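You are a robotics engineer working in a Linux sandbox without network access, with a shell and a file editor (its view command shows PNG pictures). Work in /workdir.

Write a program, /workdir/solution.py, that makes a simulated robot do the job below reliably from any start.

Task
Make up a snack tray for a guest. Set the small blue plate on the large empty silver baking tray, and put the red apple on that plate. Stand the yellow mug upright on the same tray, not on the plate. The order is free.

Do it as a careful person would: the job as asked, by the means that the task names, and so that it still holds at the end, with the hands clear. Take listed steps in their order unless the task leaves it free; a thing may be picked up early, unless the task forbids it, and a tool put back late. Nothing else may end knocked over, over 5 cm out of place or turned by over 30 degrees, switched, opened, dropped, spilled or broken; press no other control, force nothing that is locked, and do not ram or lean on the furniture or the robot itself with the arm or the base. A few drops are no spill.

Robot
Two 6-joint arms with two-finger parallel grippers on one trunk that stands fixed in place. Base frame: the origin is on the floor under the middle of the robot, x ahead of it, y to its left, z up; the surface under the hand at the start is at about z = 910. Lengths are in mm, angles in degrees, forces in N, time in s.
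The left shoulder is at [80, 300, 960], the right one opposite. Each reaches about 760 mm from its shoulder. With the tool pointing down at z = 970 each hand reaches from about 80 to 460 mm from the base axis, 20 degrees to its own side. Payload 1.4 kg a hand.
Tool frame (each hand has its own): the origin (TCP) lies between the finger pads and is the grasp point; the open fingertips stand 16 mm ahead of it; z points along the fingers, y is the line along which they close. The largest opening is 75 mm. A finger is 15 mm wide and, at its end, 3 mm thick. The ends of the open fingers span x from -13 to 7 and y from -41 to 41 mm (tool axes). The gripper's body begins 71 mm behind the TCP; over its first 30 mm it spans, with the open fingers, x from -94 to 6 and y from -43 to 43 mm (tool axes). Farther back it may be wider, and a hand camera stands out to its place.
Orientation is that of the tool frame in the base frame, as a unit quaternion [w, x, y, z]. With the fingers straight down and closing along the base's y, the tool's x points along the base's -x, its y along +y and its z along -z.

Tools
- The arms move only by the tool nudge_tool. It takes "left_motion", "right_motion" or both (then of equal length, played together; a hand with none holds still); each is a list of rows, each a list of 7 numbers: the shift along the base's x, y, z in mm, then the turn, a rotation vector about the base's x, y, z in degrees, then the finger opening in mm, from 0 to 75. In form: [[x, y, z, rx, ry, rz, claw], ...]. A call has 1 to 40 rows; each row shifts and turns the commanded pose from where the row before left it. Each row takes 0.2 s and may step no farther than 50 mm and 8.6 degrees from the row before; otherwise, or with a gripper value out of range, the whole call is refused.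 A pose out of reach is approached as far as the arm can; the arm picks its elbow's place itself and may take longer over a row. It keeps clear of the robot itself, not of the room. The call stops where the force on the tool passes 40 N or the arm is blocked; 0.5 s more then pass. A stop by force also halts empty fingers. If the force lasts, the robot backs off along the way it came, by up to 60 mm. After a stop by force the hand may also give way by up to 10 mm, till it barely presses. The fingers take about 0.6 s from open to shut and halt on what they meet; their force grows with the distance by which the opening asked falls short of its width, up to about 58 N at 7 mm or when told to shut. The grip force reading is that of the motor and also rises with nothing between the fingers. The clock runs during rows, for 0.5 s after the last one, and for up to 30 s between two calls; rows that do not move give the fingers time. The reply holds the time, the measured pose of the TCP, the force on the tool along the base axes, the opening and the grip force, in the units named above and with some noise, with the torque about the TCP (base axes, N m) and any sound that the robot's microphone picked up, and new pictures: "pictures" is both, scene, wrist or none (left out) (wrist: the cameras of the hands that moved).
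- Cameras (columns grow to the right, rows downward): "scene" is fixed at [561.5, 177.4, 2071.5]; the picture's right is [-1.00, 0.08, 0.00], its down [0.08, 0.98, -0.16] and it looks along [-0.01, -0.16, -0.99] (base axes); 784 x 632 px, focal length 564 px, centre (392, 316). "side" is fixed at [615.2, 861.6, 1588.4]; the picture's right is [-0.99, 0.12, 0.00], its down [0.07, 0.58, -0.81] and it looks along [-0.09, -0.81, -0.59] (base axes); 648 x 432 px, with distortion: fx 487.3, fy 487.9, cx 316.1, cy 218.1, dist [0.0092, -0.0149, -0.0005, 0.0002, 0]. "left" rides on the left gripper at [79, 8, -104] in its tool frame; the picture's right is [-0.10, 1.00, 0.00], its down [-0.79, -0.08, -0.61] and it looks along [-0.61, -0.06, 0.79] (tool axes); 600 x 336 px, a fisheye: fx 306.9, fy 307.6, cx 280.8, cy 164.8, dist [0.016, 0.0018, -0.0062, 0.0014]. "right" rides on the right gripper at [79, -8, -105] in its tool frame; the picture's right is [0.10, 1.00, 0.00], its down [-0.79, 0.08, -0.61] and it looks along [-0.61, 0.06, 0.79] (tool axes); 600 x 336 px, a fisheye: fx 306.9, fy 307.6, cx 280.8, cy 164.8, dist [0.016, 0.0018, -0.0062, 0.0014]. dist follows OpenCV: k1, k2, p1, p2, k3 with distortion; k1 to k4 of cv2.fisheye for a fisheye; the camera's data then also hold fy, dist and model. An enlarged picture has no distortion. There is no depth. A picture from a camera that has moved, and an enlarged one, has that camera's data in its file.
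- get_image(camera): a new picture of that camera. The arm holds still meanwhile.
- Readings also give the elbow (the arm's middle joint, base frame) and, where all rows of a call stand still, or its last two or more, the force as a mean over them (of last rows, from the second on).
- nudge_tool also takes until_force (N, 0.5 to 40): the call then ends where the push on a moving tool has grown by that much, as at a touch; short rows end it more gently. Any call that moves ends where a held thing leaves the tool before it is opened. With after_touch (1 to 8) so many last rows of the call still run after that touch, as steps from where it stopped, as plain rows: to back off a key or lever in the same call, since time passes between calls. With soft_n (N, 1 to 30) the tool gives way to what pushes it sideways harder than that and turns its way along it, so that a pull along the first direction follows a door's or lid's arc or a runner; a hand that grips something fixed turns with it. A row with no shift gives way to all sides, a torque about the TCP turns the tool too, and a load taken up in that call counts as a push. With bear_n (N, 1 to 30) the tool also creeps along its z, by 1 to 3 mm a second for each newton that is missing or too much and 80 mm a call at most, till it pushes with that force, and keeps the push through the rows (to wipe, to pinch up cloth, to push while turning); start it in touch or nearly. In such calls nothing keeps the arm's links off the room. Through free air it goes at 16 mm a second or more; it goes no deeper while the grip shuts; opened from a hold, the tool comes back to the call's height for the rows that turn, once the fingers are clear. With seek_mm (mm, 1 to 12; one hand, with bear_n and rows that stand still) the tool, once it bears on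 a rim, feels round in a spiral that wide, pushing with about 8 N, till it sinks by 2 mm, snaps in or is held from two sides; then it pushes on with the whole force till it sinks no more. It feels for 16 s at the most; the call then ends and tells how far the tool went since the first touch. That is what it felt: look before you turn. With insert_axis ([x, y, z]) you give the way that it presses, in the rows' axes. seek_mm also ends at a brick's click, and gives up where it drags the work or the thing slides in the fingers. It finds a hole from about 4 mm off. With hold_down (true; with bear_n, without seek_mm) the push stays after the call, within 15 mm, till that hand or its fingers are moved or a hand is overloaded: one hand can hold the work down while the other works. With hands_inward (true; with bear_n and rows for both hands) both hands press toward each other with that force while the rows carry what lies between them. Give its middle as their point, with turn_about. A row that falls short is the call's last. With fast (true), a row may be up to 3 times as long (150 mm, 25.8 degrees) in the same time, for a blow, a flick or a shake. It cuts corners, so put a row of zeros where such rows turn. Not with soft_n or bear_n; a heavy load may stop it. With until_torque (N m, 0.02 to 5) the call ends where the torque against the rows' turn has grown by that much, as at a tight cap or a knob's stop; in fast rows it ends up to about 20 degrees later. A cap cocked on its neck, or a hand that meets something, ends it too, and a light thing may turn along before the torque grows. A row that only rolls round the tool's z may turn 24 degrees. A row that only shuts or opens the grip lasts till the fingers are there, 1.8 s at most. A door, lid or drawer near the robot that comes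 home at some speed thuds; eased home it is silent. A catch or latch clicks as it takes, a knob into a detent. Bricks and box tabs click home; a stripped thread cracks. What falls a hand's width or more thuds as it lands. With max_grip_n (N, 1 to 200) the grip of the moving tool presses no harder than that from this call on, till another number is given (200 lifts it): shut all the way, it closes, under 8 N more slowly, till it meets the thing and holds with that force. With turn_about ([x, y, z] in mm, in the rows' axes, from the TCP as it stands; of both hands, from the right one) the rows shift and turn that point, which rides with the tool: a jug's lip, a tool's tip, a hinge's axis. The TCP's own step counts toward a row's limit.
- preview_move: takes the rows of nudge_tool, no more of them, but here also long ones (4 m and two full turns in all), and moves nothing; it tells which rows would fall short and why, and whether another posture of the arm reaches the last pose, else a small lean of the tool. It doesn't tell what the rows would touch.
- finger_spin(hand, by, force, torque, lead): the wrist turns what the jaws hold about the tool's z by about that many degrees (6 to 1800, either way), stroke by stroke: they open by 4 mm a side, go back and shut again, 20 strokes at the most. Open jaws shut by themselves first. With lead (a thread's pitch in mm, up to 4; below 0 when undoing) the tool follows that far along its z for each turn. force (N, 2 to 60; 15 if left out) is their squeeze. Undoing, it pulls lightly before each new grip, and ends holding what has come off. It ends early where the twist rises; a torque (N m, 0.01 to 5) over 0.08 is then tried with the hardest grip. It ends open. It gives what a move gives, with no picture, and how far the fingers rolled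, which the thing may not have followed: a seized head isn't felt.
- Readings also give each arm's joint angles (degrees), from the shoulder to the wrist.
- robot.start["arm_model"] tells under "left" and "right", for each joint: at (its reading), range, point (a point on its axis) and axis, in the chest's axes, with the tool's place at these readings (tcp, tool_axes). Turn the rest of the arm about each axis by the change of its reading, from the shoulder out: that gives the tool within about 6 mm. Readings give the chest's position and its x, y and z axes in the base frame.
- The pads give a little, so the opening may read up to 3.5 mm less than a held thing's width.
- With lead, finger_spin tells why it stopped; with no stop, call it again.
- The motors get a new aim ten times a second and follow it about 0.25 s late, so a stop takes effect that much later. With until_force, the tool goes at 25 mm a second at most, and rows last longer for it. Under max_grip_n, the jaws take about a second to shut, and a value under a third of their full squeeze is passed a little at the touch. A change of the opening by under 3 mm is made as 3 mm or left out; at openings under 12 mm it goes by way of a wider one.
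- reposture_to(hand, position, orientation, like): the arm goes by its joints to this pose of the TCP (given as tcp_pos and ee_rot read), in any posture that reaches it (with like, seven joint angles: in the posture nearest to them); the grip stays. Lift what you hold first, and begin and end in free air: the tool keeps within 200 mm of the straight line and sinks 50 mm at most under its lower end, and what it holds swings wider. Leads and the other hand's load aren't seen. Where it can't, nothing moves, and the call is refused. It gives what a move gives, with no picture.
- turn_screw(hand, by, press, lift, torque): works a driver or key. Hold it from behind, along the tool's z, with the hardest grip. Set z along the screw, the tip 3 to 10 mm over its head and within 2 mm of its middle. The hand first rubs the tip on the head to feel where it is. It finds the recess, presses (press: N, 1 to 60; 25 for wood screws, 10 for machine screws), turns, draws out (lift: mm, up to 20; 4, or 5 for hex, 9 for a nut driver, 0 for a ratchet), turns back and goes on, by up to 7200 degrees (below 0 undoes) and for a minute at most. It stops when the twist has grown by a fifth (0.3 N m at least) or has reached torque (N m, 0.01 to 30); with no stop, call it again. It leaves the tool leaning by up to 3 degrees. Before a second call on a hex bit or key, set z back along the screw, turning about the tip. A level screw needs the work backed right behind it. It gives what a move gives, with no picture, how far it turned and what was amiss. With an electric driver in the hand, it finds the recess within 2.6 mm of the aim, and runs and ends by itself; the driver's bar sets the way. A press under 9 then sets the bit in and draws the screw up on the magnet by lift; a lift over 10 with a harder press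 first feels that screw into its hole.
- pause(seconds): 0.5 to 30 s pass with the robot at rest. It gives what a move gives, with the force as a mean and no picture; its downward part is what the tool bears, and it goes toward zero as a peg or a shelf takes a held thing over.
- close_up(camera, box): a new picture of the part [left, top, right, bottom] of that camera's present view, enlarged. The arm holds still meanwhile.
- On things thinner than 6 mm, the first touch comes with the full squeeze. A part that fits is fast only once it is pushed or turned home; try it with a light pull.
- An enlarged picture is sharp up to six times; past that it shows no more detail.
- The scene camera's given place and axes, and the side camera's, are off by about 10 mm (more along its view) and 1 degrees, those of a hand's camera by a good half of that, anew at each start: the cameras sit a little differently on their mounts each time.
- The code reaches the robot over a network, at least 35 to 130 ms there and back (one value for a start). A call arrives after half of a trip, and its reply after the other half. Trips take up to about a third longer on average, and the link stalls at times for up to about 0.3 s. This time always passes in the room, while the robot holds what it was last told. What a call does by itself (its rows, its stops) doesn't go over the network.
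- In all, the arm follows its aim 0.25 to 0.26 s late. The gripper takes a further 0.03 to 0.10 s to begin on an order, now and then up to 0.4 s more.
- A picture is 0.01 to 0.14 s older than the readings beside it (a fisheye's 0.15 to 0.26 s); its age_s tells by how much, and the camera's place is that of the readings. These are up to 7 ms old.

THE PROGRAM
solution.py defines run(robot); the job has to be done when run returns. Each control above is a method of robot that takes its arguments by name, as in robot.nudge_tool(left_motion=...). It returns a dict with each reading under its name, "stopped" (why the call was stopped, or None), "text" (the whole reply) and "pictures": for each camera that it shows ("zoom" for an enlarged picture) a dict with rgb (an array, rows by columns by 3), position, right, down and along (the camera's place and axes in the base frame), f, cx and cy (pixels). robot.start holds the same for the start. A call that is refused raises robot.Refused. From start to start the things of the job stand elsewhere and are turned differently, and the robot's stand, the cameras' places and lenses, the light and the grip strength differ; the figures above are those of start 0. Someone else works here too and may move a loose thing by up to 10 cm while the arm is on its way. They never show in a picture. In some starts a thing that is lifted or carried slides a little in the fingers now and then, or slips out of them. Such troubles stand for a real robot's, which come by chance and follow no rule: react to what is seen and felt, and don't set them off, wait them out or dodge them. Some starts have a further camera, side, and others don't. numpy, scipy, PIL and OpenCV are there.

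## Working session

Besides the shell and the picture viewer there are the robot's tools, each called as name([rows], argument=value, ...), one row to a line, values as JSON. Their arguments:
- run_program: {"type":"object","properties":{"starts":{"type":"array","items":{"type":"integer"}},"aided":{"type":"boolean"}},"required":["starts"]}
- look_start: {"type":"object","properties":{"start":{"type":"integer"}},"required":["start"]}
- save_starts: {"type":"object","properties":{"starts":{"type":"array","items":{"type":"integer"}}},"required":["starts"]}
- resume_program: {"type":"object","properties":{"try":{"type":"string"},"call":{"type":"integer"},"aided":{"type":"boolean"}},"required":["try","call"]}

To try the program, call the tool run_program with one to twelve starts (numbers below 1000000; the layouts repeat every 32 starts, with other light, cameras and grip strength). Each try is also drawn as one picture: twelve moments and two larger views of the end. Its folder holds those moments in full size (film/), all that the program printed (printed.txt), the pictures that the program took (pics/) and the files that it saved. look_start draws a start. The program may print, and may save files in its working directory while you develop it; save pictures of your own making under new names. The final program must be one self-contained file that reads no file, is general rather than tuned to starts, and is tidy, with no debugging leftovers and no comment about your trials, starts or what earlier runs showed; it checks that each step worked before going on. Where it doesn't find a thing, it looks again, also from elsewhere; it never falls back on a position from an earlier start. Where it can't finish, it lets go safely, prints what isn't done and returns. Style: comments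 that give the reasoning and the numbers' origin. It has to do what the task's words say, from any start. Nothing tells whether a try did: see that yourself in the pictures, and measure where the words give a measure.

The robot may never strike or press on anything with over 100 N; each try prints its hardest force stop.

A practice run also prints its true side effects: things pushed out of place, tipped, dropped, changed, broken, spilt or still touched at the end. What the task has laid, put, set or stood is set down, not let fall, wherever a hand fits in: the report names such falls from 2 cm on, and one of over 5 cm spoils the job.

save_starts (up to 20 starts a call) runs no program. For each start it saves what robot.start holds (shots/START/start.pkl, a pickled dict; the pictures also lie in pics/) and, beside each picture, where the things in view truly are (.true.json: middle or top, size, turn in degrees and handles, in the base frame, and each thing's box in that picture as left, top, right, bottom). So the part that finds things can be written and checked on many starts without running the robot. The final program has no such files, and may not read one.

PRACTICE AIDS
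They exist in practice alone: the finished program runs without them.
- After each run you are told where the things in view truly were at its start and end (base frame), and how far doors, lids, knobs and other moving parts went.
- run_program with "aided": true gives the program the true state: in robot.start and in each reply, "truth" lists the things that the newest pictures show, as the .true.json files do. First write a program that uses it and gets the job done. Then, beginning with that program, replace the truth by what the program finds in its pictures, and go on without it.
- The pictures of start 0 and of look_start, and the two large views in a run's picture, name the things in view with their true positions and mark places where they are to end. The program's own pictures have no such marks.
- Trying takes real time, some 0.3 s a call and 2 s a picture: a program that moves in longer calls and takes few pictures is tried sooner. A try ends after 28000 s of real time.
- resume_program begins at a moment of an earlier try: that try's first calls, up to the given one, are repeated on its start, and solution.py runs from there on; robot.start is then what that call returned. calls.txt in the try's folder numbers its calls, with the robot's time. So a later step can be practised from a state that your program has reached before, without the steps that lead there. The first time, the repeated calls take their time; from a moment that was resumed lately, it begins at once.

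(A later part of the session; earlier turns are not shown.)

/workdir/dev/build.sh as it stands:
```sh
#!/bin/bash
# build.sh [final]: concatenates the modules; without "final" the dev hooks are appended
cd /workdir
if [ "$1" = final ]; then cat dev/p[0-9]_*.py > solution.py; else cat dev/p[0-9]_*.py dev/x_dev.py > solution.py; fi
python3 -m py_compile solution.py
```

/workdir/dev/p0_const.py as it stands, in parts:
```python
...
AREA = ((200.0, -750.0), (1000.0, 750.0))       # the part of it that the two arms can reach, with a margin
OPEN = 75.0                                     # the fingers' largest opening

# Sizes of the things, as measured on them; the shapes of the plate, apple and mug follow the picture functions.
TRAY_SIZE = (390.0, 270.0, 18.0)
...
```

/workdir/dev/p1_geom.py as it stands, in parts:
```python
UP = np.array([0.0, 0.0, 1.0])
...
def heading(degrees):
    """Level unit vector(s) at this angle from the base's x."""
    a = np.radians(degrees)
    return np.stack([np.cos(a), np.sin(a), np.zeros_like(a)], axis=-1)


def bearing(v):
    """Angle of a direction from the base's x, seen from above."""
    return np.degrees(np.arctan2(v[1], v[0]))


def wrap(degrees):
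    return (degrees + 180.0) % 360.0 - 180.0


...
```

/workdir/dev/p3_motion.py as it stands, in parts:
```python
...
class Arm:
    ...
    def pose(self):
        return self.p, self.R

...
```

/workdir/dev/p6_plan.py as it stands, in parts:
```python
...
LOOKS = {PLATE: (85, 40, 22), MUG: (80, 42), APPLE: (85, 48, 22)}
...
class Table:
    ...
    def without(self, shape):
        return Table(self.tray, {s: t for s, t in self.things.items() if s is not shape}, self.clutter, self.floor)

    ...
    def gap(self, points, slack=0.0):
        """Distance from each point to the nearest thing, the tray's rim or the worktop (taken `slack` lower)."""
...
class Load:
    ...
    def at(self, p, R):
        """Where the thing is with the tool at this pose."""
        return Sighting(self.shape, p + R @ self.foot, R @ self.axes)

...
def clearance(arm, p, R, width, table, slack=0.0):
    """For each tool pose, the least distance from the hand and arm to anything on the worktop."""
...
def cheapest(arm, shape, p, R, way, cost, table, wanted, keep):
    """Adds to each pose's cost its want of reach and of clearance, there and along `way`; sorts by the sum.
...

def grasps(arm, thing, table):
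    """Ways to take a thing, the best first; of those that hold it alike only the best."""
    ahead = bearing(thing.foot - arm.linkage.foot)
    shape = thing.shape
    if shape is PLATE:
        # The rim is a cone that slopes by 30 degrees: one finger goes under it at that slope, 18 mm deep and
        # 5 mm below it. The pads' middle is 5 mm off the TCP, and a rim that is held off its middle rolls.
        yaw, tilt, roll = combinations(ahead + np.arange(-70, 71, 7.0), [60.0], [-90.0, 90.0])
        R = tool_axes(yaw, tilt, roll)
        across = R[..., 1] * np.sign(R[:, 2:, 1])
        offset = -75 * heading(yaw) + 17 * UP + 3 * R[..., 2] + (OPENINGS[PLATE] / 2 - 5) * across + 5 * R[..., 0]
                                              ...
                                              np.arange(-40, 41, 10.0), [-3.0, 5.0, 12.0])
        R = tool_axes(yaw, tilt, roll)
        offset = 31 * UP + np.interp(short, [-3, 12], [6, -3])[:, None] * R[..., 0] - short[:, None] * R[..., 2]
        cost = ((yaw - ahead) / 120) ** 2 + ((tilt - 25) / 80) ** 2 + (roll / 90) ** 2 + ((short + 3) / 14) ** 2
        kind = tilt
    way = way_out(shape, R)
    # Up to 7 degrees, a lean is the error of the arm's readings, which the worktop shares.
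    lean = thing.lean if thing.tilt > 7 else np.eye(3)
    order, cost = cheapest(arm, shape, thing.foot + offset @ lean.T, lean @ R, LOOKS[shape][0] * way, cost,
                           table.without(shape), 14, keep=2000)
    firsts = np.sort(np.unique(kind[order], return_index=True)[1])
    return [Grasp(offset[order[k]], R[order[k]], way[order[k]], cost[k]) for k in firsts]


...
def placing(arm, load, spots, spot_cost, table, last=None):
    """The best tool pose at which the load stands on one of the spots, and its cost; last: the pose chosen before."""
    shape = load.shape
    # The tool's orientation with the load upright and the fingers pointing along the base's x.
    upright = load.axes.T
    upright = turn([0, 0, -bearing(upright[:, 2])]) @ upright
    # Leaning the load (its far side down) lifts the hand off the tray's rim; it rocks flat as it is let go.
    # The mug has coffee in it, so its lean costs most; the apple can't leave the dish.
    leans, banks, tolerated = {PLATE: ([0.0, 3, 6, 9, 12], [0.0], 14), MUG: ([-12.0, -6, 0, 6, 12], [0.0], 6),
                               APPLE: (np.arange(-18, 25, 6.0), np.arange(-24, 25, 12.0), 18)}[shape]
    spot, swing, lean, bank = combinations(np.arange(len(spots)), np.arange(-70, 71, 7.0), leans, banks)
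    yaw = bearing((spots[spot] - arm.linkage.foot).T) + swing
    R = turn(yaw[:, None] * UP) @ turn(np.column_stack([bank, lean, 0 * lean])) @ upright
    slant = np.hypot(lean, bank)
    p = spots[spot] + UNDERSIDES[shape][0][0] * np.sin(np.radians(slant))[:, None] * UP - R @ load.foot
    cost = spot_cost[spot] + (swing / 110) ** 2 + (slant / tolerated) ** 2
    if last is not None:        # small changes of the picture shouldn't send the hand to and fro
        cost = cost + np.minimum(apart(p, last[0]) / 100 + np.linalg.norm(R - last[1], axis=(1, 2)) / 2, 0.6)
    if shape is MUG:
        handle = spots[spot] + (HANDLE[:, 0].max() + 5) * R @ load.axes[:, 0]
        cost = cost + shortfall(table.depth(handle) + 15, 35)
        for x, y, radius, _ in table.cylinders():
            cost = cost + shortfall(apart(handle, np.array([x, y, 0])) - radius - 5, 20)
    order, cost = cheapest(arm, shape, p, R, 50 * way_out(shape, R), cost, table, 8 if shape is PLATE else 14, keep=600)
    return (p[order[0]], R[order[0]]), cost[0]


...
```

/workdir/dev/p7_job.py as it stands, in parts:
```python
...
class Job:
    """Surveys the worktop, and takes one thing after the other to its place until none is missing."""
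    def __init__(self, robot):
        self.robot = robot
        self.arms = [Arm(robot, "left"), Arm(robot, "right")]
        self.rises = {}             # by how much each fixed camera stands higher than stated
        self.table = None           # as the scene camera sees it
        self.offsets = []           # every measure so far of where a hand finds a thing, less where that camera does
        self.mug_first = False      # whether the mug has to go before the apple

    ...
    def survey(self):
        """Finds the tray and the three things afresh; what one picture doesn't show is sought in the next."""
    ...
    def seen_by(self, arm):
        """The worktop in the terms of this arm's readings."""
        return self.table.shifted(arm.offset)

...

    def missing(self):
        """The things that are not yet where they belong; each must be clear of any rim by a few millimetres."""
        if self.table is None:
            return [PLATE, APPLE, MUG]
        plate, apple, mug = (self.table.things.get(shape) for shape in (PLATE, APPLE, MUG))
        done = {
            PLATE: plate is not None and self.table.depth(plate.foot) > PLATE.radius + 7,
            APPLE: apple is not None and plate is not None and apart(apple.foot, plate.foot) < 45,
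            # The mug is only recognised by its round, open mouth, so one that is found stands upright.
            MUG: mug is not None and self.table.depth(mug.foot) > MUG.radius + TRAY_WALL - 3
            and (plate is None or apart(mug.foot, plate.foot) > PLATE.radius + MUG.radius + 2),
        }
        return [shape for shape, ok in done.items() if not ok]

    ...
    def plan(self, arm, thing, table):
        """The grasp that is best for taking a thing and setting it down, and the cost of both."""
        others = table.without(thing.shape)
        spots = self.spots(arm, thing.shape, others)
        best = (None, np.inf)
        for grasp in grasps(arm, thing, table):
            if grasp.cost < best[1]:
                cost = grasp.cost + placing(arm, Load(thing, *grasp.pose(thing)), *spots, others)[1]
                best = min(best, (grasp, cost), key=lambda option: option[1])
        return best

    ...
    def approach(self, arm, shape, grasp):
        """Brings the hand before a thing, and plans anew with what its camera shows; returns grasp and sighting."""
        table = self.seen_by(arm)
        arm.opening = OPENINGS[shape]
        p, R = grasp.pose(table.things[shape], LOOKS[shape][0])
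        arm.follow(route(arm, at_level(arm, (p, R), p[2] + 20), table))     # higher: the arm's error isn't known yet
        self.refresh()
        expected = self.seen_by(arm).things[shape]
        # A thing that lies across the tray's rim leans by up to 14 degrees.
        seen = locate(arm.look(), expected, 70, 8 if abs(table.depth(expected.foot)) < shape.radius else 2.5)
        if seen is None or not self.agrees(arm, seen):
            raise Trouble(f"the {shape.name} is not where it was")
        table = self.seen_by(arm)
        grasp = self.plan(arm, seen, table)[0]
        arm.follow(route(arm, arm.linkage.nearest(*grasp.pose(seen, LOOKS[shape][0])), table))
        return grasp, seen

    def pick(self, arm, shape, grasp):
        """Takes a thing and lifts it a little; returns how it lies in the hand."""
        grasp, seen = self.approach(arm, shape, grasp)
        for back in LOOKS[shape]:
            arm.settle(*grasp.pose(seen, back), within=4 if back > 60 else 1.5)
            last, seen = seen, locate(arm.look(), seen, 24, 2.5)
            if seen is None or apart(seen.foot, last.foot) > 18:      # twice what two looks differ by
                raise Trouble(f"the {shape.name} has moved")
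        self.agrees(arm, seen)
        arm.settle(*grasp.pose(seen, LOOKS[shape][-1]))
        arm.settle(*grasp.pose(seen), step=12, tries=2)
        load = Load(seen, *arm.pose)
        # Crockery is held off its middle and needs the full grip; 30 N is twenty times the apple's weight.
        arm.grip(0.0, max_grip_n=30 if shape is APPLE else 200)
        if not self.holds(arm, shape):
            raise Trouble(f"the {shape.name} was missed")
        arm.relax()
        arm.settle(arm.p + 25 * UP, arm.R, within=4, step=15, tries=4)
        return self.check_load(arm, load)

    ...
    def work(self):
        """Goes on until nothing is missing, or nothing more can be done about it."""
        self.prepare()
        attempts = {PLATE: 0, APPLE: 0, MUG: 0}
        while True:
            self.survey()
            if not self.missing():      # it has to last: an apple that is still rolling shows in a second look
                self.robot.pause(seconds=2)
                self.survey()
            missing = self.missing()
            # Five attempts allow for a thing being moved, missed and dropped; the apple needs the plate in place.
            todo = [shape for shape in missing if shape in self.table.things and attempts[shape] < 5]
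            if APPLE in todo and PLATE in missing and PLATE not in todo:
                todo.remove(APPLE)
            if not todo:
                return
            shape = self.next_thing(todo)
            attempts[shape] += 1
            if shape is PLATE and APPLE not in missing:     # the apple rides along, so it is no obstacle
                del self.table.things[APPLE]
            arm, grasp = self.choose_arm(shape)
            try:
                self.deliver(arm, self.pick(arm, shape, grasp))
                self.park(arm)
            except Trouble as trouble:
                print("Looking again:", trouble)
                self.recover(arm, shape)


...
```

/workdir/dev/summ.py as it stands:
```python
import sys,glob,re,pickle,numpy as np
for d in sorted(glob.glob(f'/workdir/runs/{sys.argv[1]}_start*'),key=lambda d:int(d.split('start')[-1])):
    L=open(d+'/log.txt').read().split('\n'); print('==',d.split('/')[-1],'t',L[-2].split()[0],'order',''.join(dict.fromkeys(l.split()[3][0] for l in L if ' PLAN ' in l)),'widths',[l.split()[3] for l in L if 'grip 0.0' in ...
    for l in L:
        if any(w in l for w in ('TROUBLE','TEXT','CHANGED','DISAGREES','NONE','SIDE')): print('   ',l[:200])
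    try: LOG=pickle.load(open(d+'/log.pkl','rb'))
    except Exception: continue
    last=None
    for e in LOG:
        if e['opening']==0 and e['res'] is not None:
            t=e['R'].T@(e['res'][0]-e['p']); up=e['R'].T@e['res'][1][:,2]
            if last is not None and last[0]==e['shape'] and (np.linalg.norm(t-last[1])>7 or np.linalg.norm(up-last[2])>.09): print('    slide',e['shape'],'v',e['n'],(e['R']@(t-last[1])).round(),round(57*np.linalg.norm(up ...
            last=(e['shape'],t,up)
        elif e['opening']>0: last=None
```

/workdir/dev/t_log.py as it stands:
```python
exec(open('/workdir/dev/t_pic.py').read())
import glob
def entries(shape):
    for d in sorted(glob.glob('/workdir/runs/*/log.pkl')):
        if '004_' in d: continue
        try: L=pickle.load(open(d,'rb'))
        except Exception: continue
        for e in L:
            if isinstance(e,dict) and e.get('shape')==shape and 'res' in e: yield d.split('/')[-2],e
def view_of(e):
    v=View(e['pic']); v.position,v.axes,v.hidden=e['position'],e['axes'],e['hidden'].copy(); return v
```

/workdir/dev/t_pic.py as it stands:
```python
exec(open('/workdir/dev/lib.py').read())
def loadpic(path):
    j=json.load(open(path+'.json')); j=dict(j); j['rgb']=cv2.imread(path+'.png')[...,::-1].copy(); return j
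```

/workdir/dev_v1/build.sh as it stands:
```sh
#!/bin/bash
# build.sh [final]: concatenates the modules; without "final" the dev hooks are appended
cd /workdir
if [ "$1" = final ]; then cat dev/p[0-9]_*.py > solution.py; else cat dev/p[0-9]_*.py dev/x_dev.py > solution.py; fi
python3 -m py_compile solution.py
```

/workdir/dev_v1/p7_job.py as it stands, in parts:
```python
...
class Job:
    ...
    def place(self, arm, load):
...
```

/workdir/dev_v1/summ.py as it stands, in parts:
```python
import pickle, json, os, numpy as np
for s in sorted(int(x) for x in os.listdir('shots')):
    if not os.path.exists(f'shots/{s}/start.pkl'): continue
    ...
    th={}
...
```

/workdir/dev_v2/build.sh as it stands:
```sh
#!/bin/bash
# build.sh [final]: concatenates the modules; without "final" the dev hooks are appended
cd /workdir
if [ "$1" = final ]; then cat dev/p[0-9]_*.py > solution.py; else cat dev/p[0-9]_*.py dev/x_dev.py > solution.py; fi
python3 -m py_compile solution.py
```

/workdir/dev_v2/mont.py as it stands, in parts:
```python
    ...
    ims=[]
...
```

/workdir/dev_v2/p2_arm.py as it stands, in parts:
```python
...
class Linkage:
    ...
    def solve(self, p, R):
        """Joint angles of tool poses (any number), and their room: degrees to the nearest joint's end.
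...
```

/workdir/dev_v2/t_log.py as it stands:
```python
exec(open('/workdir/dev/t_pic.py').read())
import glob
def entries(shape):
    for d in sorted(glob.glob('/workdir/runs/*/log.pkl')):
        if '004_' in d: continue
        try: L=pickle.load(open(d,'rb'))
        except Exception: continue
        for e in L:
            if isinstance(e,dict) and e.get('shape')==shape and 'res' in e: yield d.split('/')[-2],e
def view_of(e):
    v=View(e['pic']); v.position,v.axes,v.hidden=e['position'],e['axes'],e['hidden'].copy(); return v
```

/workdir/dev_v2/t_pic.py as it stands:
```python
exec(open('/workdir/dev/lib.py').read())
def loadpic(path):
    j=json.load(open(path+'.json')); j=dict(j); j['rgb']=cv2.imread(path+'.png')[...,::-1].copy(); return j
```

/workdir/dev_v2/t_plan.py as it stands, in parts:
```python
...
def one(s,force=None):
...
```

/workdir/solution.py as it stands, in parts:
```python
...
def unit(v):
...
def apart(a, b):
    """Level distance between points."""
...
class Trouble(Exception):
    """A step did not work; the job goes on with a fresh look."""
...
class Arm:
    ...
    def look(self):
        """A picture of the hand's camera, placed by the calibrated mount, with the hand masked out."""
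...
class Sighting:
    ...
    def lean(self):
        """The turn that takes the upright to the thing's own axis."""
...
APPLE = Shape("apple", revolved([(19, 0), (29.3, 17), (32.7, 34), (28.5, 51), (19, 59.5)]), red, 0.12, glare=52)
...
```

View /workdir/view/m.png

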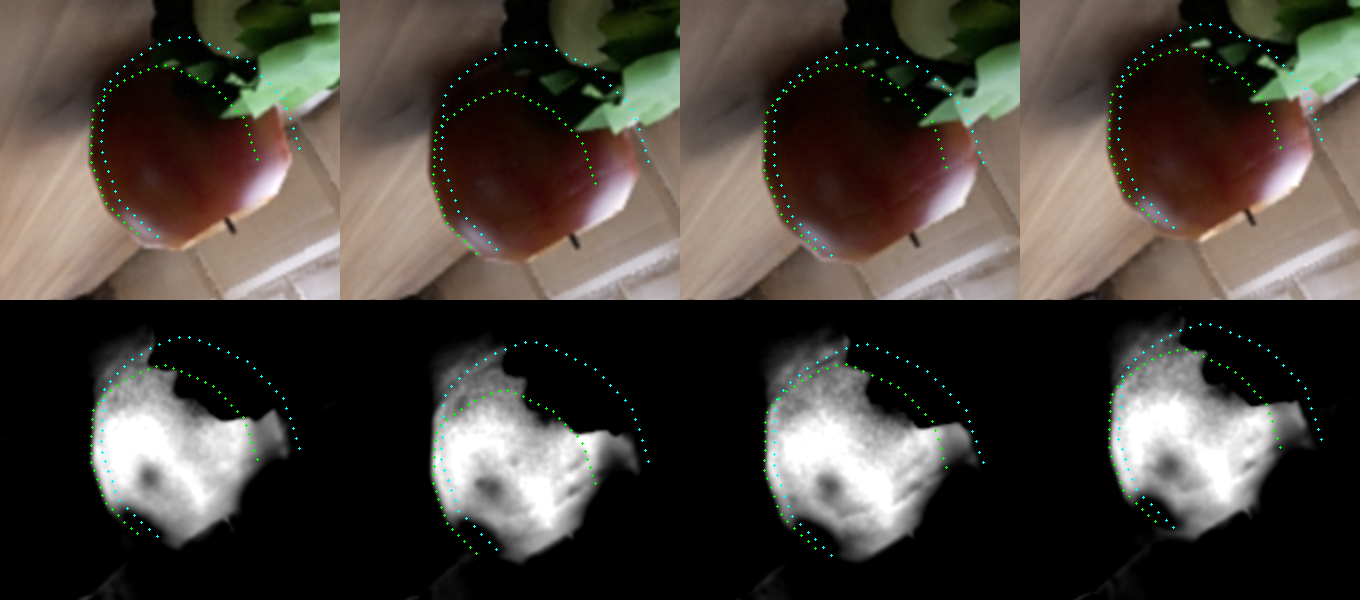

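```bash
cd /workdir; cat > dev/t_x.py <<'E'
exec(open('/workdir/dev/t_log.py').read())
import collections
for shape,nm in (('apple','eating apple'),('mug','mug'),('plate','small plate')):
    ms=[];byrun=collections.defaultdict(list)
    for d,e in entries(shape):
        if d[:3]<'015' or e['opening']==0 or e['res'] is None: continue
        ms.append(e['res'][2]); t=e['truth'].get(nm)
        if t:
            c=np.array(t['centre'],float)-(18*heading(t['yaw']) if shape=='mug' else 0)
            byrun[d].append((e['n'],e['res'][2],e['res'][3],(e['res'][0]-c)[:2]))
    print(shape,len(ms),np.percentile(ms,[0,1,5,25,50]).round(2).tolist())
    for d,l in byrun.items():
        for n,m,v,err in l:
            e=np.linalg.norm(err-l[-1][3])
            if e>13 or m<(0.85 if shape=='apple' else 0.65): print('  ',d,n,'m%.2f v%.2f err %.0f'%(m,v,e))
E
python3 dev/t_x.py; grep -h -B1 -A0 "DISAGREES" runs/0{15,16,19,20}_*/log.txt | cut -c1-170; grep -h "offset\|bearings" runs/020_start212/log.txt | head -8;  grep -h "offset\|bearings" runs/019_start185/log.txt | head -12
```

```text
apple 207 [0.62, 0.68, 0.74, 0.91, 0.94]
   015_start108 23 m0.83 v1.00 err 0
   015_start123 21 m0.82 v1.00 err 0
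   015_start127 21 m0.83 v1.00 err 1
   016_start137 17 m0.88 v1.00 err 37
   016_start137 18 m0.83 v1.00 err 43
   016_start137 19 m0.83 v1.00 err 43
   016_start137 20 m0.70 v0.98 err 46
   016_start137 22 m0.73 v0.77 err 9
   016_start137 23 m0.69 v1.00 err 41
   016_start137 25 m0.81 v1.00 err 3
   016_start137 26 m0.81 v1.00 err 7
   016_start137 27 m0.77 v1.00 err 4
   016_start137 28 m0.75 v1.00 err 0
   016_start139 17 m0.78 v1.00 err 4
   016_start139 18 m0.78 v1.00 err 3
   016_start139 19 m0.74 v1.00 err 0
   016_start148 21 m0.84 v1.00 err 5
   016_start148 22 m0.81 v1.00 err 4
   016_start148 23 m0.73 v1.00 err 1
   016_start148 24 m0.78 v1.00 err 0
   016_start152 22 m0.78 v1.00 err 4
   016_start152 23 m0.80 v1.00 err 1
   016_start152 24 m0.75 v1.00 err 0
   020_start196 21 m0.83 v1.00 err 0
   020_start207 25 m0.84 v1.00 err 0
   020_start212 11 m0.98 v1.00 err 13
   020_start222 21 m0.68 v1.00 err 0
   023_start245 20 m0.70 v1.00 err 41
   023_start245 22 m0.62 v1.00 err 57
   023_start245 26 m0.69 v1.00 err 30
   023_start245 28 m0.66 v1.00 err 38
mug 145 [0.69, 0.75, 0.78, 0.83, 0.87]
   016_start148 26 m0.97 v0.83 err 14
   016_start148 27 m0.88 v0.86 err 16
   016_start148 28 m0.90 v0.81 err 17
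plate 220 [0.61, 0.7, 0.9, 1.0, 1.0]
   015_start110 3 m1.00 v0.79 err 20
   016_start130 2 m1.00 v0.79 err 13
   016_start139 2 m1.00 v0.78 err 13
   016_start139 3 m1.00 v0.78 err 13
   020_start200 2 m1.00 v0.58 err 27
   021_start225 3 m1.00 v0.74 err 13
   021_start225 4 m1.00 v0.73 err 13
   021_start227 27 m0.61 v0.74 err 0
138  v18 locate apple [712.4 257.4 922.4] d [ 52.4 -78.5  11.1] up [-0. -0.] m0.95 v1.00 tool [-34.7 -82.7 136.5] w75.1 
138    offset [-12.4  -2.6   1.4] DISAGREES
--
87  v11 locate apple [667.4 295.7 911.7] d [ 27.5 -11.8   1.7] up [ 0. -0.] m0.98 v1.00 tool [-38.9 -48.7 166. ] w74.9 T[658. 306. 940.] tilt0 yaw125
87    offset [0. 0. 0.] DISAGREES
24    offset [-0.5 10.  26.1] 
33    offset [-3.2 12.4 25.4] 
48    bearings [-7.  19.3 25.4]
54    bearings [-9.5 21.8 25.4]
87    offset [0. 0. 0.] DISAGREES
106    offset [7.3 4.6 2.5] 
116    offset [ 4.  10.   3.3] 
126    bearings [5.5 9.4 3.3]
23    offset [-20.4   2.   34.1] 
30    offset [-25.    1.2  32.9] 
45    bearings [-25.2   9.   32.9]
50    bearings [-25.    9.2  32.9]
55    bearings [-26.5   8.4  32.9]
86    offset [-10.9  -8.7   2.9] 
91    offset [-5.9 -4.1  1.4] 
104    bearings [-5.9 -4.1  1.4]
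109    bearings [-12.4  -2.6   1.4]
138    offset [-12.4  -2.6   1.4] DISAGREES
155    offset [-6.2 -2.6  9.7] 
165    offset [-10.8   1.3   9. ] 
```

```bash
cd /workdir; OMP_NUM_THREADS=1 python3 dev/t_plan.py $(seq 0 31) | sed 's/ [0-9]*s$//' > /tmp/plan_old.txt; python3 - <<'E'
def edit(path, *pairs):
    s=open(path).read()
    for a,b in pairs:
        assert s.count(a)==1,(path,a,s.count(a))
        s=s.replace(a,b)
    open(path,'w').write(s)
edit('dev/p0_const.py',
('''OPEN = 75.0                                     # the fingers' largest opening
''','''OPEN = 75.0                                     # the fingers' largest opening
CAMERA = np.array([79.0, 0.0, -104.0])          # about where a hand's camera sits, in the tool frame
'''))
edit('dev/p6_plan.py',
('''def grasps(arm, thing, table):
    """Ways to take a thing, the best first; of those that hold it alike only the best."""
''','''def view_cost(thing, cameras, table, in_vain):
    """Cost of looking at a thing from these places; in_vain: the directions from which that has failed.

    Before the apple the camera hangs low. What stands between them hides a part of its outline, and the rest then
    seems to belong to a smaller, farther one.
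    """
    middle = thing.foot + thing.shape.middle
    cost = np.zeros(len(cameras))
    for direction in in_vain:       # 0.3 is 17 degrees
        cost += np.exp(-(np.linalg.norm(unit(cameras - middle) - direction, axis=1) / 0.3) ** 2)
    if thing.shape is APPLE:
        t = np.array([0.35, 0.5, 0.65, 0.8])
        sight = cameras[:, None] + t[:, None] * (middle - cameras)[:, None]
        cost += 1.5 * np.clip(1 - table.gap(sight, slack=50) / (t * APPLE.radius), 0, 1).max(1)
    return cost


def grasps(arm, thing, table, in_vain=()):
    """Ways to take a thing, the best first; of those that hold it alike only the best."""
'''),
('''    order, cost = cheapest(arm, shape, thing.foot + offset @ lean.T, lean @ R, LOOKS[shape][0] * way, cost,
                           table.without(shape), 14, keep=2000)
''','''    p, back, others = thing.foot + offset @ lean.T, LOOKS[shape][0] * way, table.without(shape)
    cost = cost + view_cost(thing, p + back + lean @ R @ CAMERA, others, in_vain)
    order, cost = cheapest(arm, shape, p, lean @ R, back, cost, others, 14, keep=2000)
'''))
edit('dev/p7_job.py',
('''        self.mug_first = False      # whether''','''        self.in_vain = []           # every look of a hand that failed: at which place, and from which direction
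        self.mug_first = False      # whether'''),
('''    def missing(self):
''','''    def lose_sight(self, arm, shape):
        """Ends an attempt after a failed look. If the thing hasn't been moved, the next one comes from elsewhere."""
        middle = self.table.things[shape].foot + shape.middle
        self.in_vain.append((middle, unit(arm.p + arm.R @ CAMERA - arm.offset - middle)))
        raise Trouble(f"the {shape.name} is not seen where it was")

    def missing(self):
'''),
('''        best = (None, np.inf)
        for grasp in grasps(arm, thing, table):
''','''        foot = self.table.things[thing.shape].foot
        in_vain = [direction for place, direction in self.in_vain if apart(place, foot) < 12]
        best = (None, np.inf)
        for grasp in grasps(arm, thing, table, in_vain):
'''),
('''            raise Trouble(f"the {shape.name} is not where it was")
''','''            self.lose_sight(arm, shape)
'''),
('''                raise Trouble(f"the {shape.name} has moved")
''','''                self.lose_sight(arm, shape)
'''),
('''            # Five attempts allow for a thing being moved, missed and dropped; the apple needs the plate in place.
            todo = [shape for shape in missing if shape in self.table.things and attempts[shape] < 5]
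''','''            # Seven attempts allow for a thing being moved, missed and dropped; the apple needs the plate in place.
            todo = [shape for shape in missing if shape in self.table.things and attempts[shape] < 7]
'''))
E
dev/build.sh; cp solution.py /tmp/devbuild.py; OMP_NUM_THREADS=1 python3 dev/t_plan.py $(seq 0 31) | sed 's/ [0-9]*s$//' > /tmp/plan_new.txt; diff <(grep -o '^[0-9]*\|.A c[^|]*' /tmp/plan_old.txt | paste - -) <(grep -o '^[0-9]*\|.A c[^|]*' /tmp/plan_new.txt | paste - -) | grep '^[<>]' | sort -k2,2n -s | cut -c1-90; cp dev/final_v1.py solution.py
```

```text
(no output)
```

```bash
cd /workdir; wc -l /tmp/plan_old.txt /tmp/plan_new.txt; cat dev/lib.py | head -20; cat > dev/t_x.py <<'E'
exec(open('/workdir/dev/t_pic.py').read())
class Rb:
    def get_image(s,camera): return {'pictures':{'scene':loadpic('runs/022_start245/pics/106_scene')}}
rb=Rb(); rb.start=pickle.load(open('shots/21/start.pkl','rb')); job=Job(rb); job.park=lambda *a:None
job.survey(); arm=job.arms[0]; arm.offset=np.array([6,22,2.5]); t=job.seen_by(arm); th=t.things[APPLE]
print(th.foot,t.clutter.min(0),t.clutter.max(0))
for k in range(5):
    t0=time.time(); g,c=job.plan(arm,th,t); p,R=g.pose(th); others=t.without(APPLE)
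    cam=g.pose(th,85)[0]+R@CAMERA
    print('cost %.2f %.2f'%(g.cost,c),'tilt %.0f yaw %.0f'%(np.degrees(np.arccos(-R[2,2])),bearing(R[:,2])),'y',R[:,1].round(1),'cam',cam.round(),'view %.2f'%view_cost(th,cam[None],others,[])[0],'gap %.0f'%clearance(arm,p[None],R[None],75,others)[0],'room %.0f'%arm.linkage.solve(p,R)[1],'offs',(R.T@(th.foot+31*UP-p)).round(),'%.1fs'%(time.time()-t0))
    arm.p,arm.R=g.pose(th,85)
    try: job.lose_sight(arm,APPLE)
    except Trouble: pass
E
OMP_NUM_THREADS=1 python3 dev/t_x.py
```

```text
  32 /tmp/plan_old.txt
  32 /tmp/plan_new.txt
  64 total
import os,pickle,sys,json,time
exec(''.join(open('/workdir/dev/'+f).read() for f in sorted(os.listdir('/workdir/dev')) if f.startswith('p') and f[1].isdigit() and f.endswith('.py')))
sys.path.insert(0,'/workdir/dev')
from mont import mont
np.set_printoptions(precision=1, suppress=True, linewidth=170)
def draw(im,view,shape,fit,col=(0,255,0),k=1):
    if fit is None: return
    pts,_=shape.edges(view,fit.foot,fit.R,60)
    for u in view.project(fit.foot+pts@fit.R.T):
        if np.all(np.abs(u)<5000): cv2.circle(im,tuple(((u+.5)*k-.5).round().astype(int).tolist()),1,col,-1)
[725.  348.2 912.5] [ 582.  -248.     6.   944.5] [774.  448.    6.  958.5]
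cost 2.18 2.35 tilt 58 yaw 14 y [0.  0.9 0.4] cam [517. 335. 994.] view 0.00 gap 7 room 13 offs [ 3. -0. 12.] 1.9s
cost 2.35 2.57 tilt 61 yaw 44 y [-0.8  0.5 -0.4] cam [602. 176. 983.] view 0.00 gap 9 room 8 offs [ 3. -0. 12.] 1.7s
cost 2.76 3.02 tilt 64 yaw 24 y [-0.2  0.9  0.4] cam [518. 297. 972.] view 0.00 gap 8 room 17 offs [ 3. -0. 12.] 2.2s
cost 2.94 3.11 tilt 58 yaw -16 y [0.5 0.8 0.4] cam [538. 441. 994.] view 0.35 gap 6 room 16 offs [ 3. -0. 12.] 2.2s
cost 3.30 3.48 tilt 58 yaw 34 y [-0.7  0.6 -0.4] cam [576. 202. 994.] view 0.00 gap 6 room 11 offs [ 3. -0. 12.] 1.9s
```

```bash
cd /workdir; for s in 243 280; do ls runs/022_start$s/pics | grep png | sed 's/.png//' | tr '\n' ' ' | cut -c120-; echo; done
```

```text
_right 022_right 032_right 034_right 037_right 039_right 040_scene 042_right 044_scene 058_scene 061_scene 062_left 065_left 068_left 078_left 085_scene 088_scene 089_left 092_left 095_left 106_left 109_left 110_scene 112_left 113_scene 129_scene 131_scene 132_left 134_left 138_left 142_left 152_scene 154_scene 166_scene 168_scene 

_right 020_right 027_right 030_right 032_right 035_right 036_scene 038_right 039_scene 054_scene 057_scene 058_left 063_left 065_left 069_left 077_scene 079_scene 094_scene 097_scene 098_left 100_left 104_left 114_left 120_scene 122_scene 123_left 127_scene 129_scene 130_left 132_left 135_left 141_left 144_left 145_scene 147_left 148_scene 166_scene 168_scene 
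```

```bash
cd /workdir; A=runs/022_start243/pics; B=runs/022_start280/pics; python3 - <<'E'
import cv2,numpy as np
rows=[]
for d,names in (('243',['061_scene','068_left','078_left','085_scene']),('280',['097_scene','104_left','114_left','120_scene'])):
    r=[]
    for n in names:
        im=cv2.imread(f'/workdir/runs/022_start{d}/pics/{n}.png')
        if 'scene' in n: im=im[220:560,200:540]
        im=cv2.resize(im,(im.shape[1]*260//im.shape[0],260)); cv2.putText(im,d+' '+n,(4,16),0,0.55,(0,255,255),2); r.append(im)
    rows.append(np.hstack(r))
cv2.imwrite('/workdir/view/m.png',np.vstack(rows))
E
```

```text
(no output)
```

View /workdir/view/m.png

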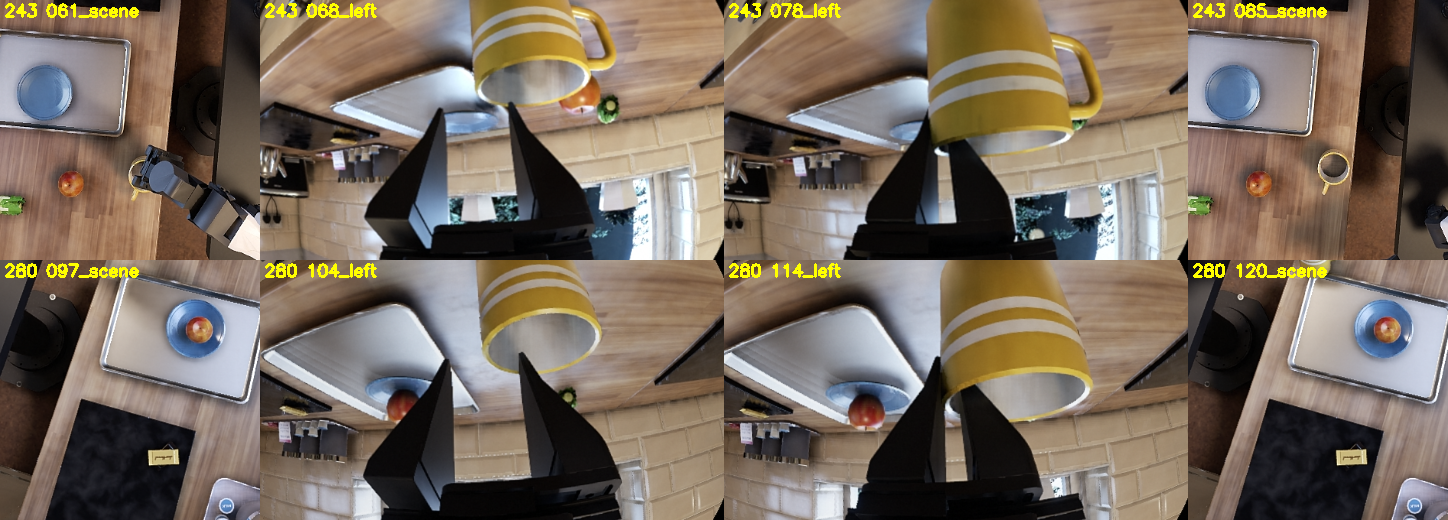

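```bash
cd /workdir; python3 - <<'E'
import cv2,numpy as np
r=[]
for n in ['120_scene','122_scene','123_left','127_scene']:
    im=cv2.imread(f'/workdir/runs/022_start280/pics/{n}.png')
    if 'scene' in n: im=im[100:400,200:500]
    im=cv2.resize(im,(im.shape[1]*300//im.shape[0],300)); cv2.putText(im,n,(4,16),0,0.55,(0,255,255),2); r.append(im)
cv2.imwrite('/workdir/view/m.png',np.hstack(r))
E
```

```text
(no output)
```

View /workdir/view/m.png

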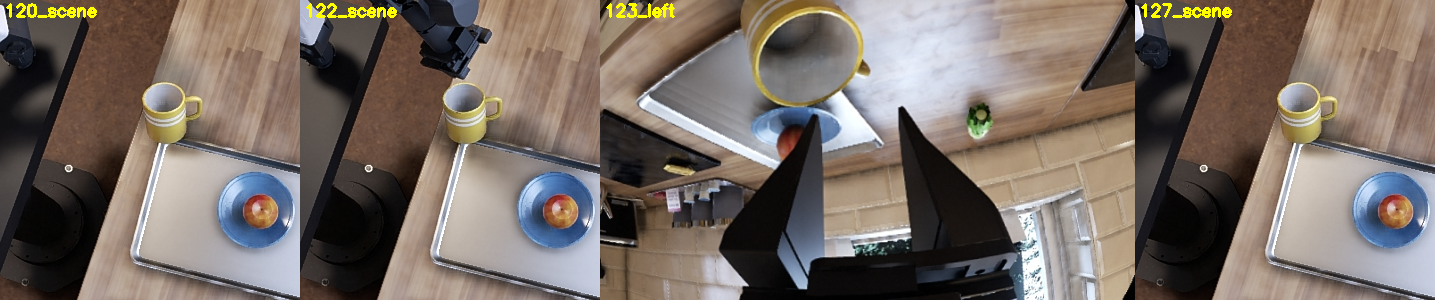

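```bash
cd /workdir; grep -rl -i "coffee" runs/016_start152/*.txt shots/0/ start0 2>/dev/null | head -5; grep -rh -o -i '"name": "[^"]*"' shots/*/pics/*.true.json | sort | uniq -c | sort -rn | head -40 | awk '{$1="";printf "%s;",$0}' | sed 's/"name": //g'; echo; ls runs/016_start152 | grep -v jpg; cat > dev/t_x.py <<'E'
import sys; src=open('/workdir/dev/t_plan.py').read().split("if __name__")[0]; exec(src)
_st=stretch; OUT=[]
def stretch(arm,load,goal,table):
    path,last=_st(arm,load,goal,table); a=load.at(*arm.pose).foot; b=load.at(*path[-1]).foot; g=load.at(*goal).foot
    bend=wrap(bearing(path[-1][0]-arm.p)-bearing(goal[0]-arm.p))
    if abs(bend)>10 or b[0]<min(a[0],g[0])-5: OUT.append(f'{load.shape.name} bend {bend:.0f} x {a[0]:.0f}>{b[0]:.0f}>{g[0]:.0f} h{b[2]-910:.0f}')
    return path,last
def two(s):
    OUT.clear(); one(s); return s,list(OUT)
import multiprocessing as mp
with mp.Pool(2) as P:
    for s,o in P.imap(two,range(32)):
        if o: print(s,o)
E
OMP_NUM_THREADS=1 python3 dev/t_x.py
```

```text
 "wrapped biscuit"; "small plate"; "mug"; "granite worktop saver"; "eating apple"; "baking tray"; "crockery cupboard left door"; "sink cupboard left door"; "crockery cupboard right door"; "lettuce heart"; "teapot lid"; "teapot";
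calls.txt
film
film.png
log.pkl
log.txt
pics
printed.txt
solution.py
9 ['mug bend -50 x 504>422>470 h68']
12 ['plate bend 25 x 529>511>646 h40']
28 ['plate bend 25 x 574>543>630 h24']
```

```bash
cd /workdir; sed -i "s/# The mug has coffee in it, so its lean costs most; the apple can't leave the dish./# The mug may have a drink in it, so its lean costs most; the apple can't leave the dish./" dev/p6_plan.py; dev/build.sh; awk 'length>120{print FILENAME": "FNR": "length}' dev/p*.py
```

```text
(no output)
```

run_program(starts=[245,277,309,341,373,292,296,294], aided=true)

```text
start 245: the program ran to its end; ended at 199 s after 134 calls; force stops 0; side effects: none; picture: runs/024_start245/film.png
truly, at the start (base frame, mm): small plate middle [503.0, -393.0, 934.0], turned 64.0 degrees; baking tray middle [479.0, 47.0, 919.0], turned 169.0 degrees; eating apple middle [716.0, 348.0, 940.0], turned -173.0 degrees; mug middle [461.0, 390.0, 956.0], turned -126.0 degrees; granite worktop saver middle [530.0, -350.0, 917.0], turned -178.0 degrees; teapot lid middle [578.0, -745.0, 1037.0], turned -180.0 degrees; lettuce heart middle [728.0, 420.0, 933.0], turned -180.0 degrees; teapot middle [572.0, -748.0, 969.0], turned -152.0 degrees
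truly, at the end (base frame, mm): small plate middle [556.0, 57.0, 924.0], turned 105.0 degrees; baking tray middle [479.0, 47.0, 919.0], turned 170.0 degrees; eating apple middle [561.0, 46.0, 949.0], turned 129.0 degrees; mug middle [369.0, 31.0, 960.0], turned 171.0 degrees; granite worktop saver middle [530.0, -350.0, 917.0], turned -178.0 degrees
Looking again: the plate is not seen where it was
The snack tray is made up.

start 277: the program ran to its end; ended at 183 s after 127 calls; force stops 0; side effects: none; picture: runs/024_start277/film.png
truly, at the start (base frame, mm): small plate middle [503.0, -393.0, 934.0], turned 64.0 degrees; baking tray middle [479.0, 47.0, 919.0], turned 169.0 degrees; eating apple middle [716.0, 348.0, 940.0], turned -173.0 degrees; mug middle [461.0, 390.0, 956.0], turned -126.0 degrees; granite worktop saver middle [530.0, -350.0, 917.0], turned -178.0 degrees; teapot lid middle [578.0, -745.0, 1037.0], turned -180.0 degrees; lettuce heart middle [728.0, 420.0, 933.0], turned -180.0 degrees
truly, at the end (base frame, mm): small plate middle [523.0, 65.0, 924.0], turned 115.0 degrees; baking tray middle [479.0, 47.0, 919.0], turned 170.0 degrees; eating apple middle [535.0, 55.0, 949.0], turned 136.0 degrees; mug middle [357.0, 42.0, 960.0], turned 174.0 degrees; granite worktop saver middle [530.0, -350.0, 917.0], turned -178.0 degrees
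The snack tray is made up.

start 309: the program ran to its end; ended at 183 s after 129 calls; force stops 0; side effects: none; picture: runs/024_start309/film.png
truly, at the start (base frame, mm): small plate middle [503.0, -393.0, 934.0], turned 64.0 degrees; baking tray middle [479.0, 47.0, 919.0], turned 169.0 degrees; eating apple middle [716.0, 348.0, 940.0], turned -173.0 degrees; mug middle [461.0, 390.0, 956.0], turned -126.0 degrees; granite worktop saver middle [530.0, -350.0, 917.0], turned -178.0 degrees; teapot lid middle [578.0, -745.0, 1037.0], turned -180.0 degrees; lettuce heart middle [728.0, 420.0, 933.0], turned -180.0 degrees
truly, at the end (base frame, mm): small plate middle [553.0, 61.0, 924.0], turned 115.0 degrees; baking tray middle [479.0, 47.0, 919.0], turned 170.0 degrees; eating apple middle [562.0, 56.0, 949.0], turned 137.0 degrees; mug middle [374.0, 94.0, 960.0], turned -162.0 degrees; granite worktop saver middle [530.0, -350.0, 917.0], turned -178.0 degrees
The snack tray is made up.

start 341: the program ran to its end; ended at 204 s after 137 calls; force stops 0; side effects: none; picture: runs/024_start341/film.png
truly, at the start (base frame, mm): small plate middle [503.0, -393.0, 934.0], turned 64.0 degrees; baking tray middle [479.0, 47.0, 919.0], turned 169.0 degrees; eating apple middle [716.0, 348.0, 940.0], turned -173.0 degrees; mug middle [461.0, 390.0, 956.0], turned -126.0 degrees; granite worktop saver middle [530.0, -350.0, 917.0], turned -178.0 degrees; teapot lid middle [578.0, -745.0, 1037.0], turned -180.0 degrees; lettuce heart middle [728.0, 420.0, 933.0], turned -180.0 degrees
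truly, at the end (base frame, mm): small plate middle [537.0, 64.0, 924.0], turned 106.0 degrees; baking tray middle [479.0, 47.0, 919.0], turned 170.0 degrees; eating apple middle [543.0, 58.0, 949.0], turned 161.0 degrees; mug middle [366.0, 26.0, 960.0], turned 171.0 degrees; granite worktop saver middle [530.0, -350.0, 917.0], turned -178.0 degrees
Looking again: the plate is not seen where it was
The snack tray is made up.

start 373: the program ran to its end; ended at 181 s after 127 calls; force stops 0; side effects: none; picture: runs/024_start373/film.png
truly, at the start (base frame, mm): small plate middle [503.0, -393.0, 934.0], turned 64.0 degrees; baking tray middle [479.0, 47.0, 919.0], turned 169.0 degrees; eating apple middle [716.0, 348.0, 940.0], turned -173.0 degrees; mug middle [461.0, 390.0, 956.0], turned -126.0 degrees; granite worktop saver middle [530.0, -350.0, 917.0], turned -178.0 degrees; teapot lid middle [578.0, -745.0, 1037.0], turned -180.0 degrees; lettuce heart middle [728.0, 420.0, 933.0], turned -180.0 degrees
truly, at the end (base frame, mm): small plate middle [542.0, 58.0, 924.0], turned 113.0 degrees; baking tray middle [479.0, 47.0, 919.0], turned 170.0 degrees; eating apple middle [553.0, 52.0, 949.0], turned 139.0 degrees; mug middle [382.0, 103.0, 960.0], turned -178.0 degrees; granite worktop saver middle [530.0, -350.0, 917.0], turned -178.0 degrees
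The snack tray is made up.

start 292: the program ran to its end; ended at 186 s after 135 calls; force stops 0; side effects: none; picture: runs/024_start292/film.png
truly, at the start (base frame, mm): small plate middle [580.0, -427.0, 934.0], turned -141.0 degrees; baking tray middle [565.0, 60.0, 919.0], turned -1.0 degrees; eating apple middle [668.0, 354.0, 940.0], turned 100.0 degrees; mug middle [554.0, 283.0, 956.0], turned 85.0 degrees; granite worktop saver middle [580.0, -400.0, 917.0], turned -178.0 degrees; wrapped biscuit middle [663.0, -268.0, 937.0], turned -160.0 degrees; wrapped biscuit middle [665.0, -265.0, 928.0], turned -120.0 degrees; crockery cupboard left door middle [394.0, 262.0, 498.0], turned to 0.0 degrees (shut 0.0, open 100.0); crockery cupboard right door middle [394.0, -254.0, 498.0], turned to 0.0 degrees (shut 0.0, open 88.0)
truly, at the end (base frame, mm): small plate middle [603.0, 87.0, 924.0], turned -78.0 degrees; baking tray middle [565.0, 60.0, 919.0], turned -1.0 degrees; eating apple middle [610.0, 81.0, 949.0], turned 73.0 degrees; mug middle [451.0, 41.0, 960.0], turned 63.0 degrees; granite worktop saver middle [580.0, -400.0, 917.0], turned -178.0 degrees
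truly, parts that move: crockery cupboard left door turns from 0 (shut) to 100 (open) degrees: 0 at the start, 0 to 0 on the way, 0 at the end; crockery cupboard right door turns from 0 (shut) to 88 (open) degrees: 0 at the start, 0 to 0 on the way, 0 at the end
The snack tray is made up.

start 296: the program ran to its end; ended at 180 s after 133 calls; force stops 0; side effects: none; picture: runs/024_start296/film.png
truly, at the start (base frame, mm): small plate middle [499.0, -373.0, 934.0], turned -134.0 degrees; baking tray middle [574.0, 77.0, 919.0], turned 165.0 degrees; eating apple middle [679.0, 328.0, 940.0], turned -127.0 degrees; mug middle [485.0, 386.0, 956.0], turned -80.0 degrees; granite worktop saver middle [530.0, -350.0, 917.0], turned -178.0 degrees; teapot lid middle [578.0, -745.0, 1037.0], turned -180.0 degrees; lettuce heart middle [728.0, 420.0, 933.0], turned -180.0 degrees
truly, at the end (base frame, mm): small plate middle [611.0, 98.0, 924.0], turned -86.0 degrees; baking tray middle [574.0, 77.0, 919.0], turned 165.0 degrees; eating apple middle [615.0, 95.0, 949.0], turned -170.0 degrees; mug middle [442.0, 55.0, 960.0], turned -125.0 degrees; granite worktop saver middle [530.0, -350.0, 917.0], turned -178.0 degrees
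The snack tray is made up.

start 294: the program ran to its end; ended at 209 s after 143 calls; force stops 0; side effects: none; picture: runs/024_start294/film.png
truly, at the start (base frame, mm): small plate middle [479.0, -501.0, 934.0], turned 8.0 degrees; baking tray middle [538.0, 1.0, 919.0], turned 2.0 degrees; eating apple middle [688.0, 198.0, 940.0], turned -167.0 degrees; mug middle [392.0, 253.0, 956.0], turned -22.0 degrees; granite worktop saver middle [530.0, -450.0, 917.0], turned -178.0 degrees; wrapped biscuit middle [613.0, -318.0, 937.0], turned -160.0 degrees; wrapped biscuit middle [615.0, -315.0, 928.0], turned -120.0 degrees; lettuce heart middle [728.0, 320.0, 933.0], turned -180.0 degrees
truly, at the end (base frame, mm): small plate middle [589.0, 17.0, 924.0], turned 59.0 degrees; baking tray middle [538.0, 1.0, 919.0], turned 2.0 degrees; eating apple middle [595.0, 18.0, 949.0], turned 175.0 degrees; mug middle [434.0, 32.0, 960.0], turned -57.0 degrees; granite worktop saver middle [530.0, -450.0, 917.0], turned -178.0 degrees; wrapped biscuit middle [613.0, -318.0, 937.0], turned -160.0 degrees; wrapped biscuit middle [615.0, -315.0, 928.0], turned -120.0 degrees
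Looking again: the plate is not seen where it was
The snack tray is made up.
```

```bash
cd /workdir; dev/build.sh final; python3 dev/summ.py 024 | grep -v NONE | cut -c1-200; for s in 245 277 309 341 373; do grep "PLAN.*apple\|locate apple" runs/024_start$s/log.txt | awk '/PLAN/{printf "[t%s y%s c%s] ",$11,$13,$8} /locate/{for(i=1;i<=NF;i++) if($i~/^m[01]/) printf "%s/%s ",$i,$(i+1)}'; echo; done
```

```text
== 024_start245 t 195 order pma widths ['3.3', '6.6', '61.8'] surveys 6
    22 TROUBLE the plate is not seen where it was
== 024_start277 t 178 order pam widths ['3.4', '65.0', '6.4'] surveys 5
== 024_start292 t 182 order pma widths ['3.3', '6.3', '64.4'] surveys 5
== 024_start294 t 204 order pam widths ['4.9', '64.4', '5.5'] surveys 6
    29 TROUBLE the plate is not seen where it was
== 024_start296 t 176 order pam widths ['3.4', '65.3', '4.8'] surveys 5
== 024_start309 t 179 order pam widths ['3.5', '65.8', '7.0'] surveys 5
== 024_start341 t 200 order pma widths ['3.3', '6.9', '62.4'] surveys 6
    22 TROUBLE the plate is not seen where it was
== 024_start373 t 176 order pam widths ['3.5', '64.3', '7.0'] surveys 5
    79 v11 CHANGED tray [487.7  43.4 910. ] -11 m0.98 | plate [551.7  55.3 914. ] m0.94 | mug [477.  402.3 910. ] m0.95 h-125 | apple [643.8 359.2 910. ] m0.52
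[t61.0 y44 c2.0] m0.91/v1.00 [t61.0 y24 c2.15] m0.97/v1.00 m0.97/v1.00 m0.92/v1.00 
[t55.0 y26 c1.32] m0.92/v1.00 [t58.0 y24 c1.7] m0.85/v1.00 m0.71/v1.00 m0.80/v1.00 
[t55.0 y24 c1.0] m0.88/v1.00 [t55.0 y24 c1.59] m0.88/v1.00 m0.86/v1.00 m0.91/v1.00 
[t55.0 y-6 c1.64] m0.97/v1.00 [t55.0 y-6 c1.69] m0.97/v1.00 m0.95/v1.00 m0.95/v1.00 
[t55.0 y-16 c1.71] m1.00/v0.58 [t49.0 y16 c0.33] m0.91/v1.00 m0.91/v1.00 m0.90/v0.97 
```

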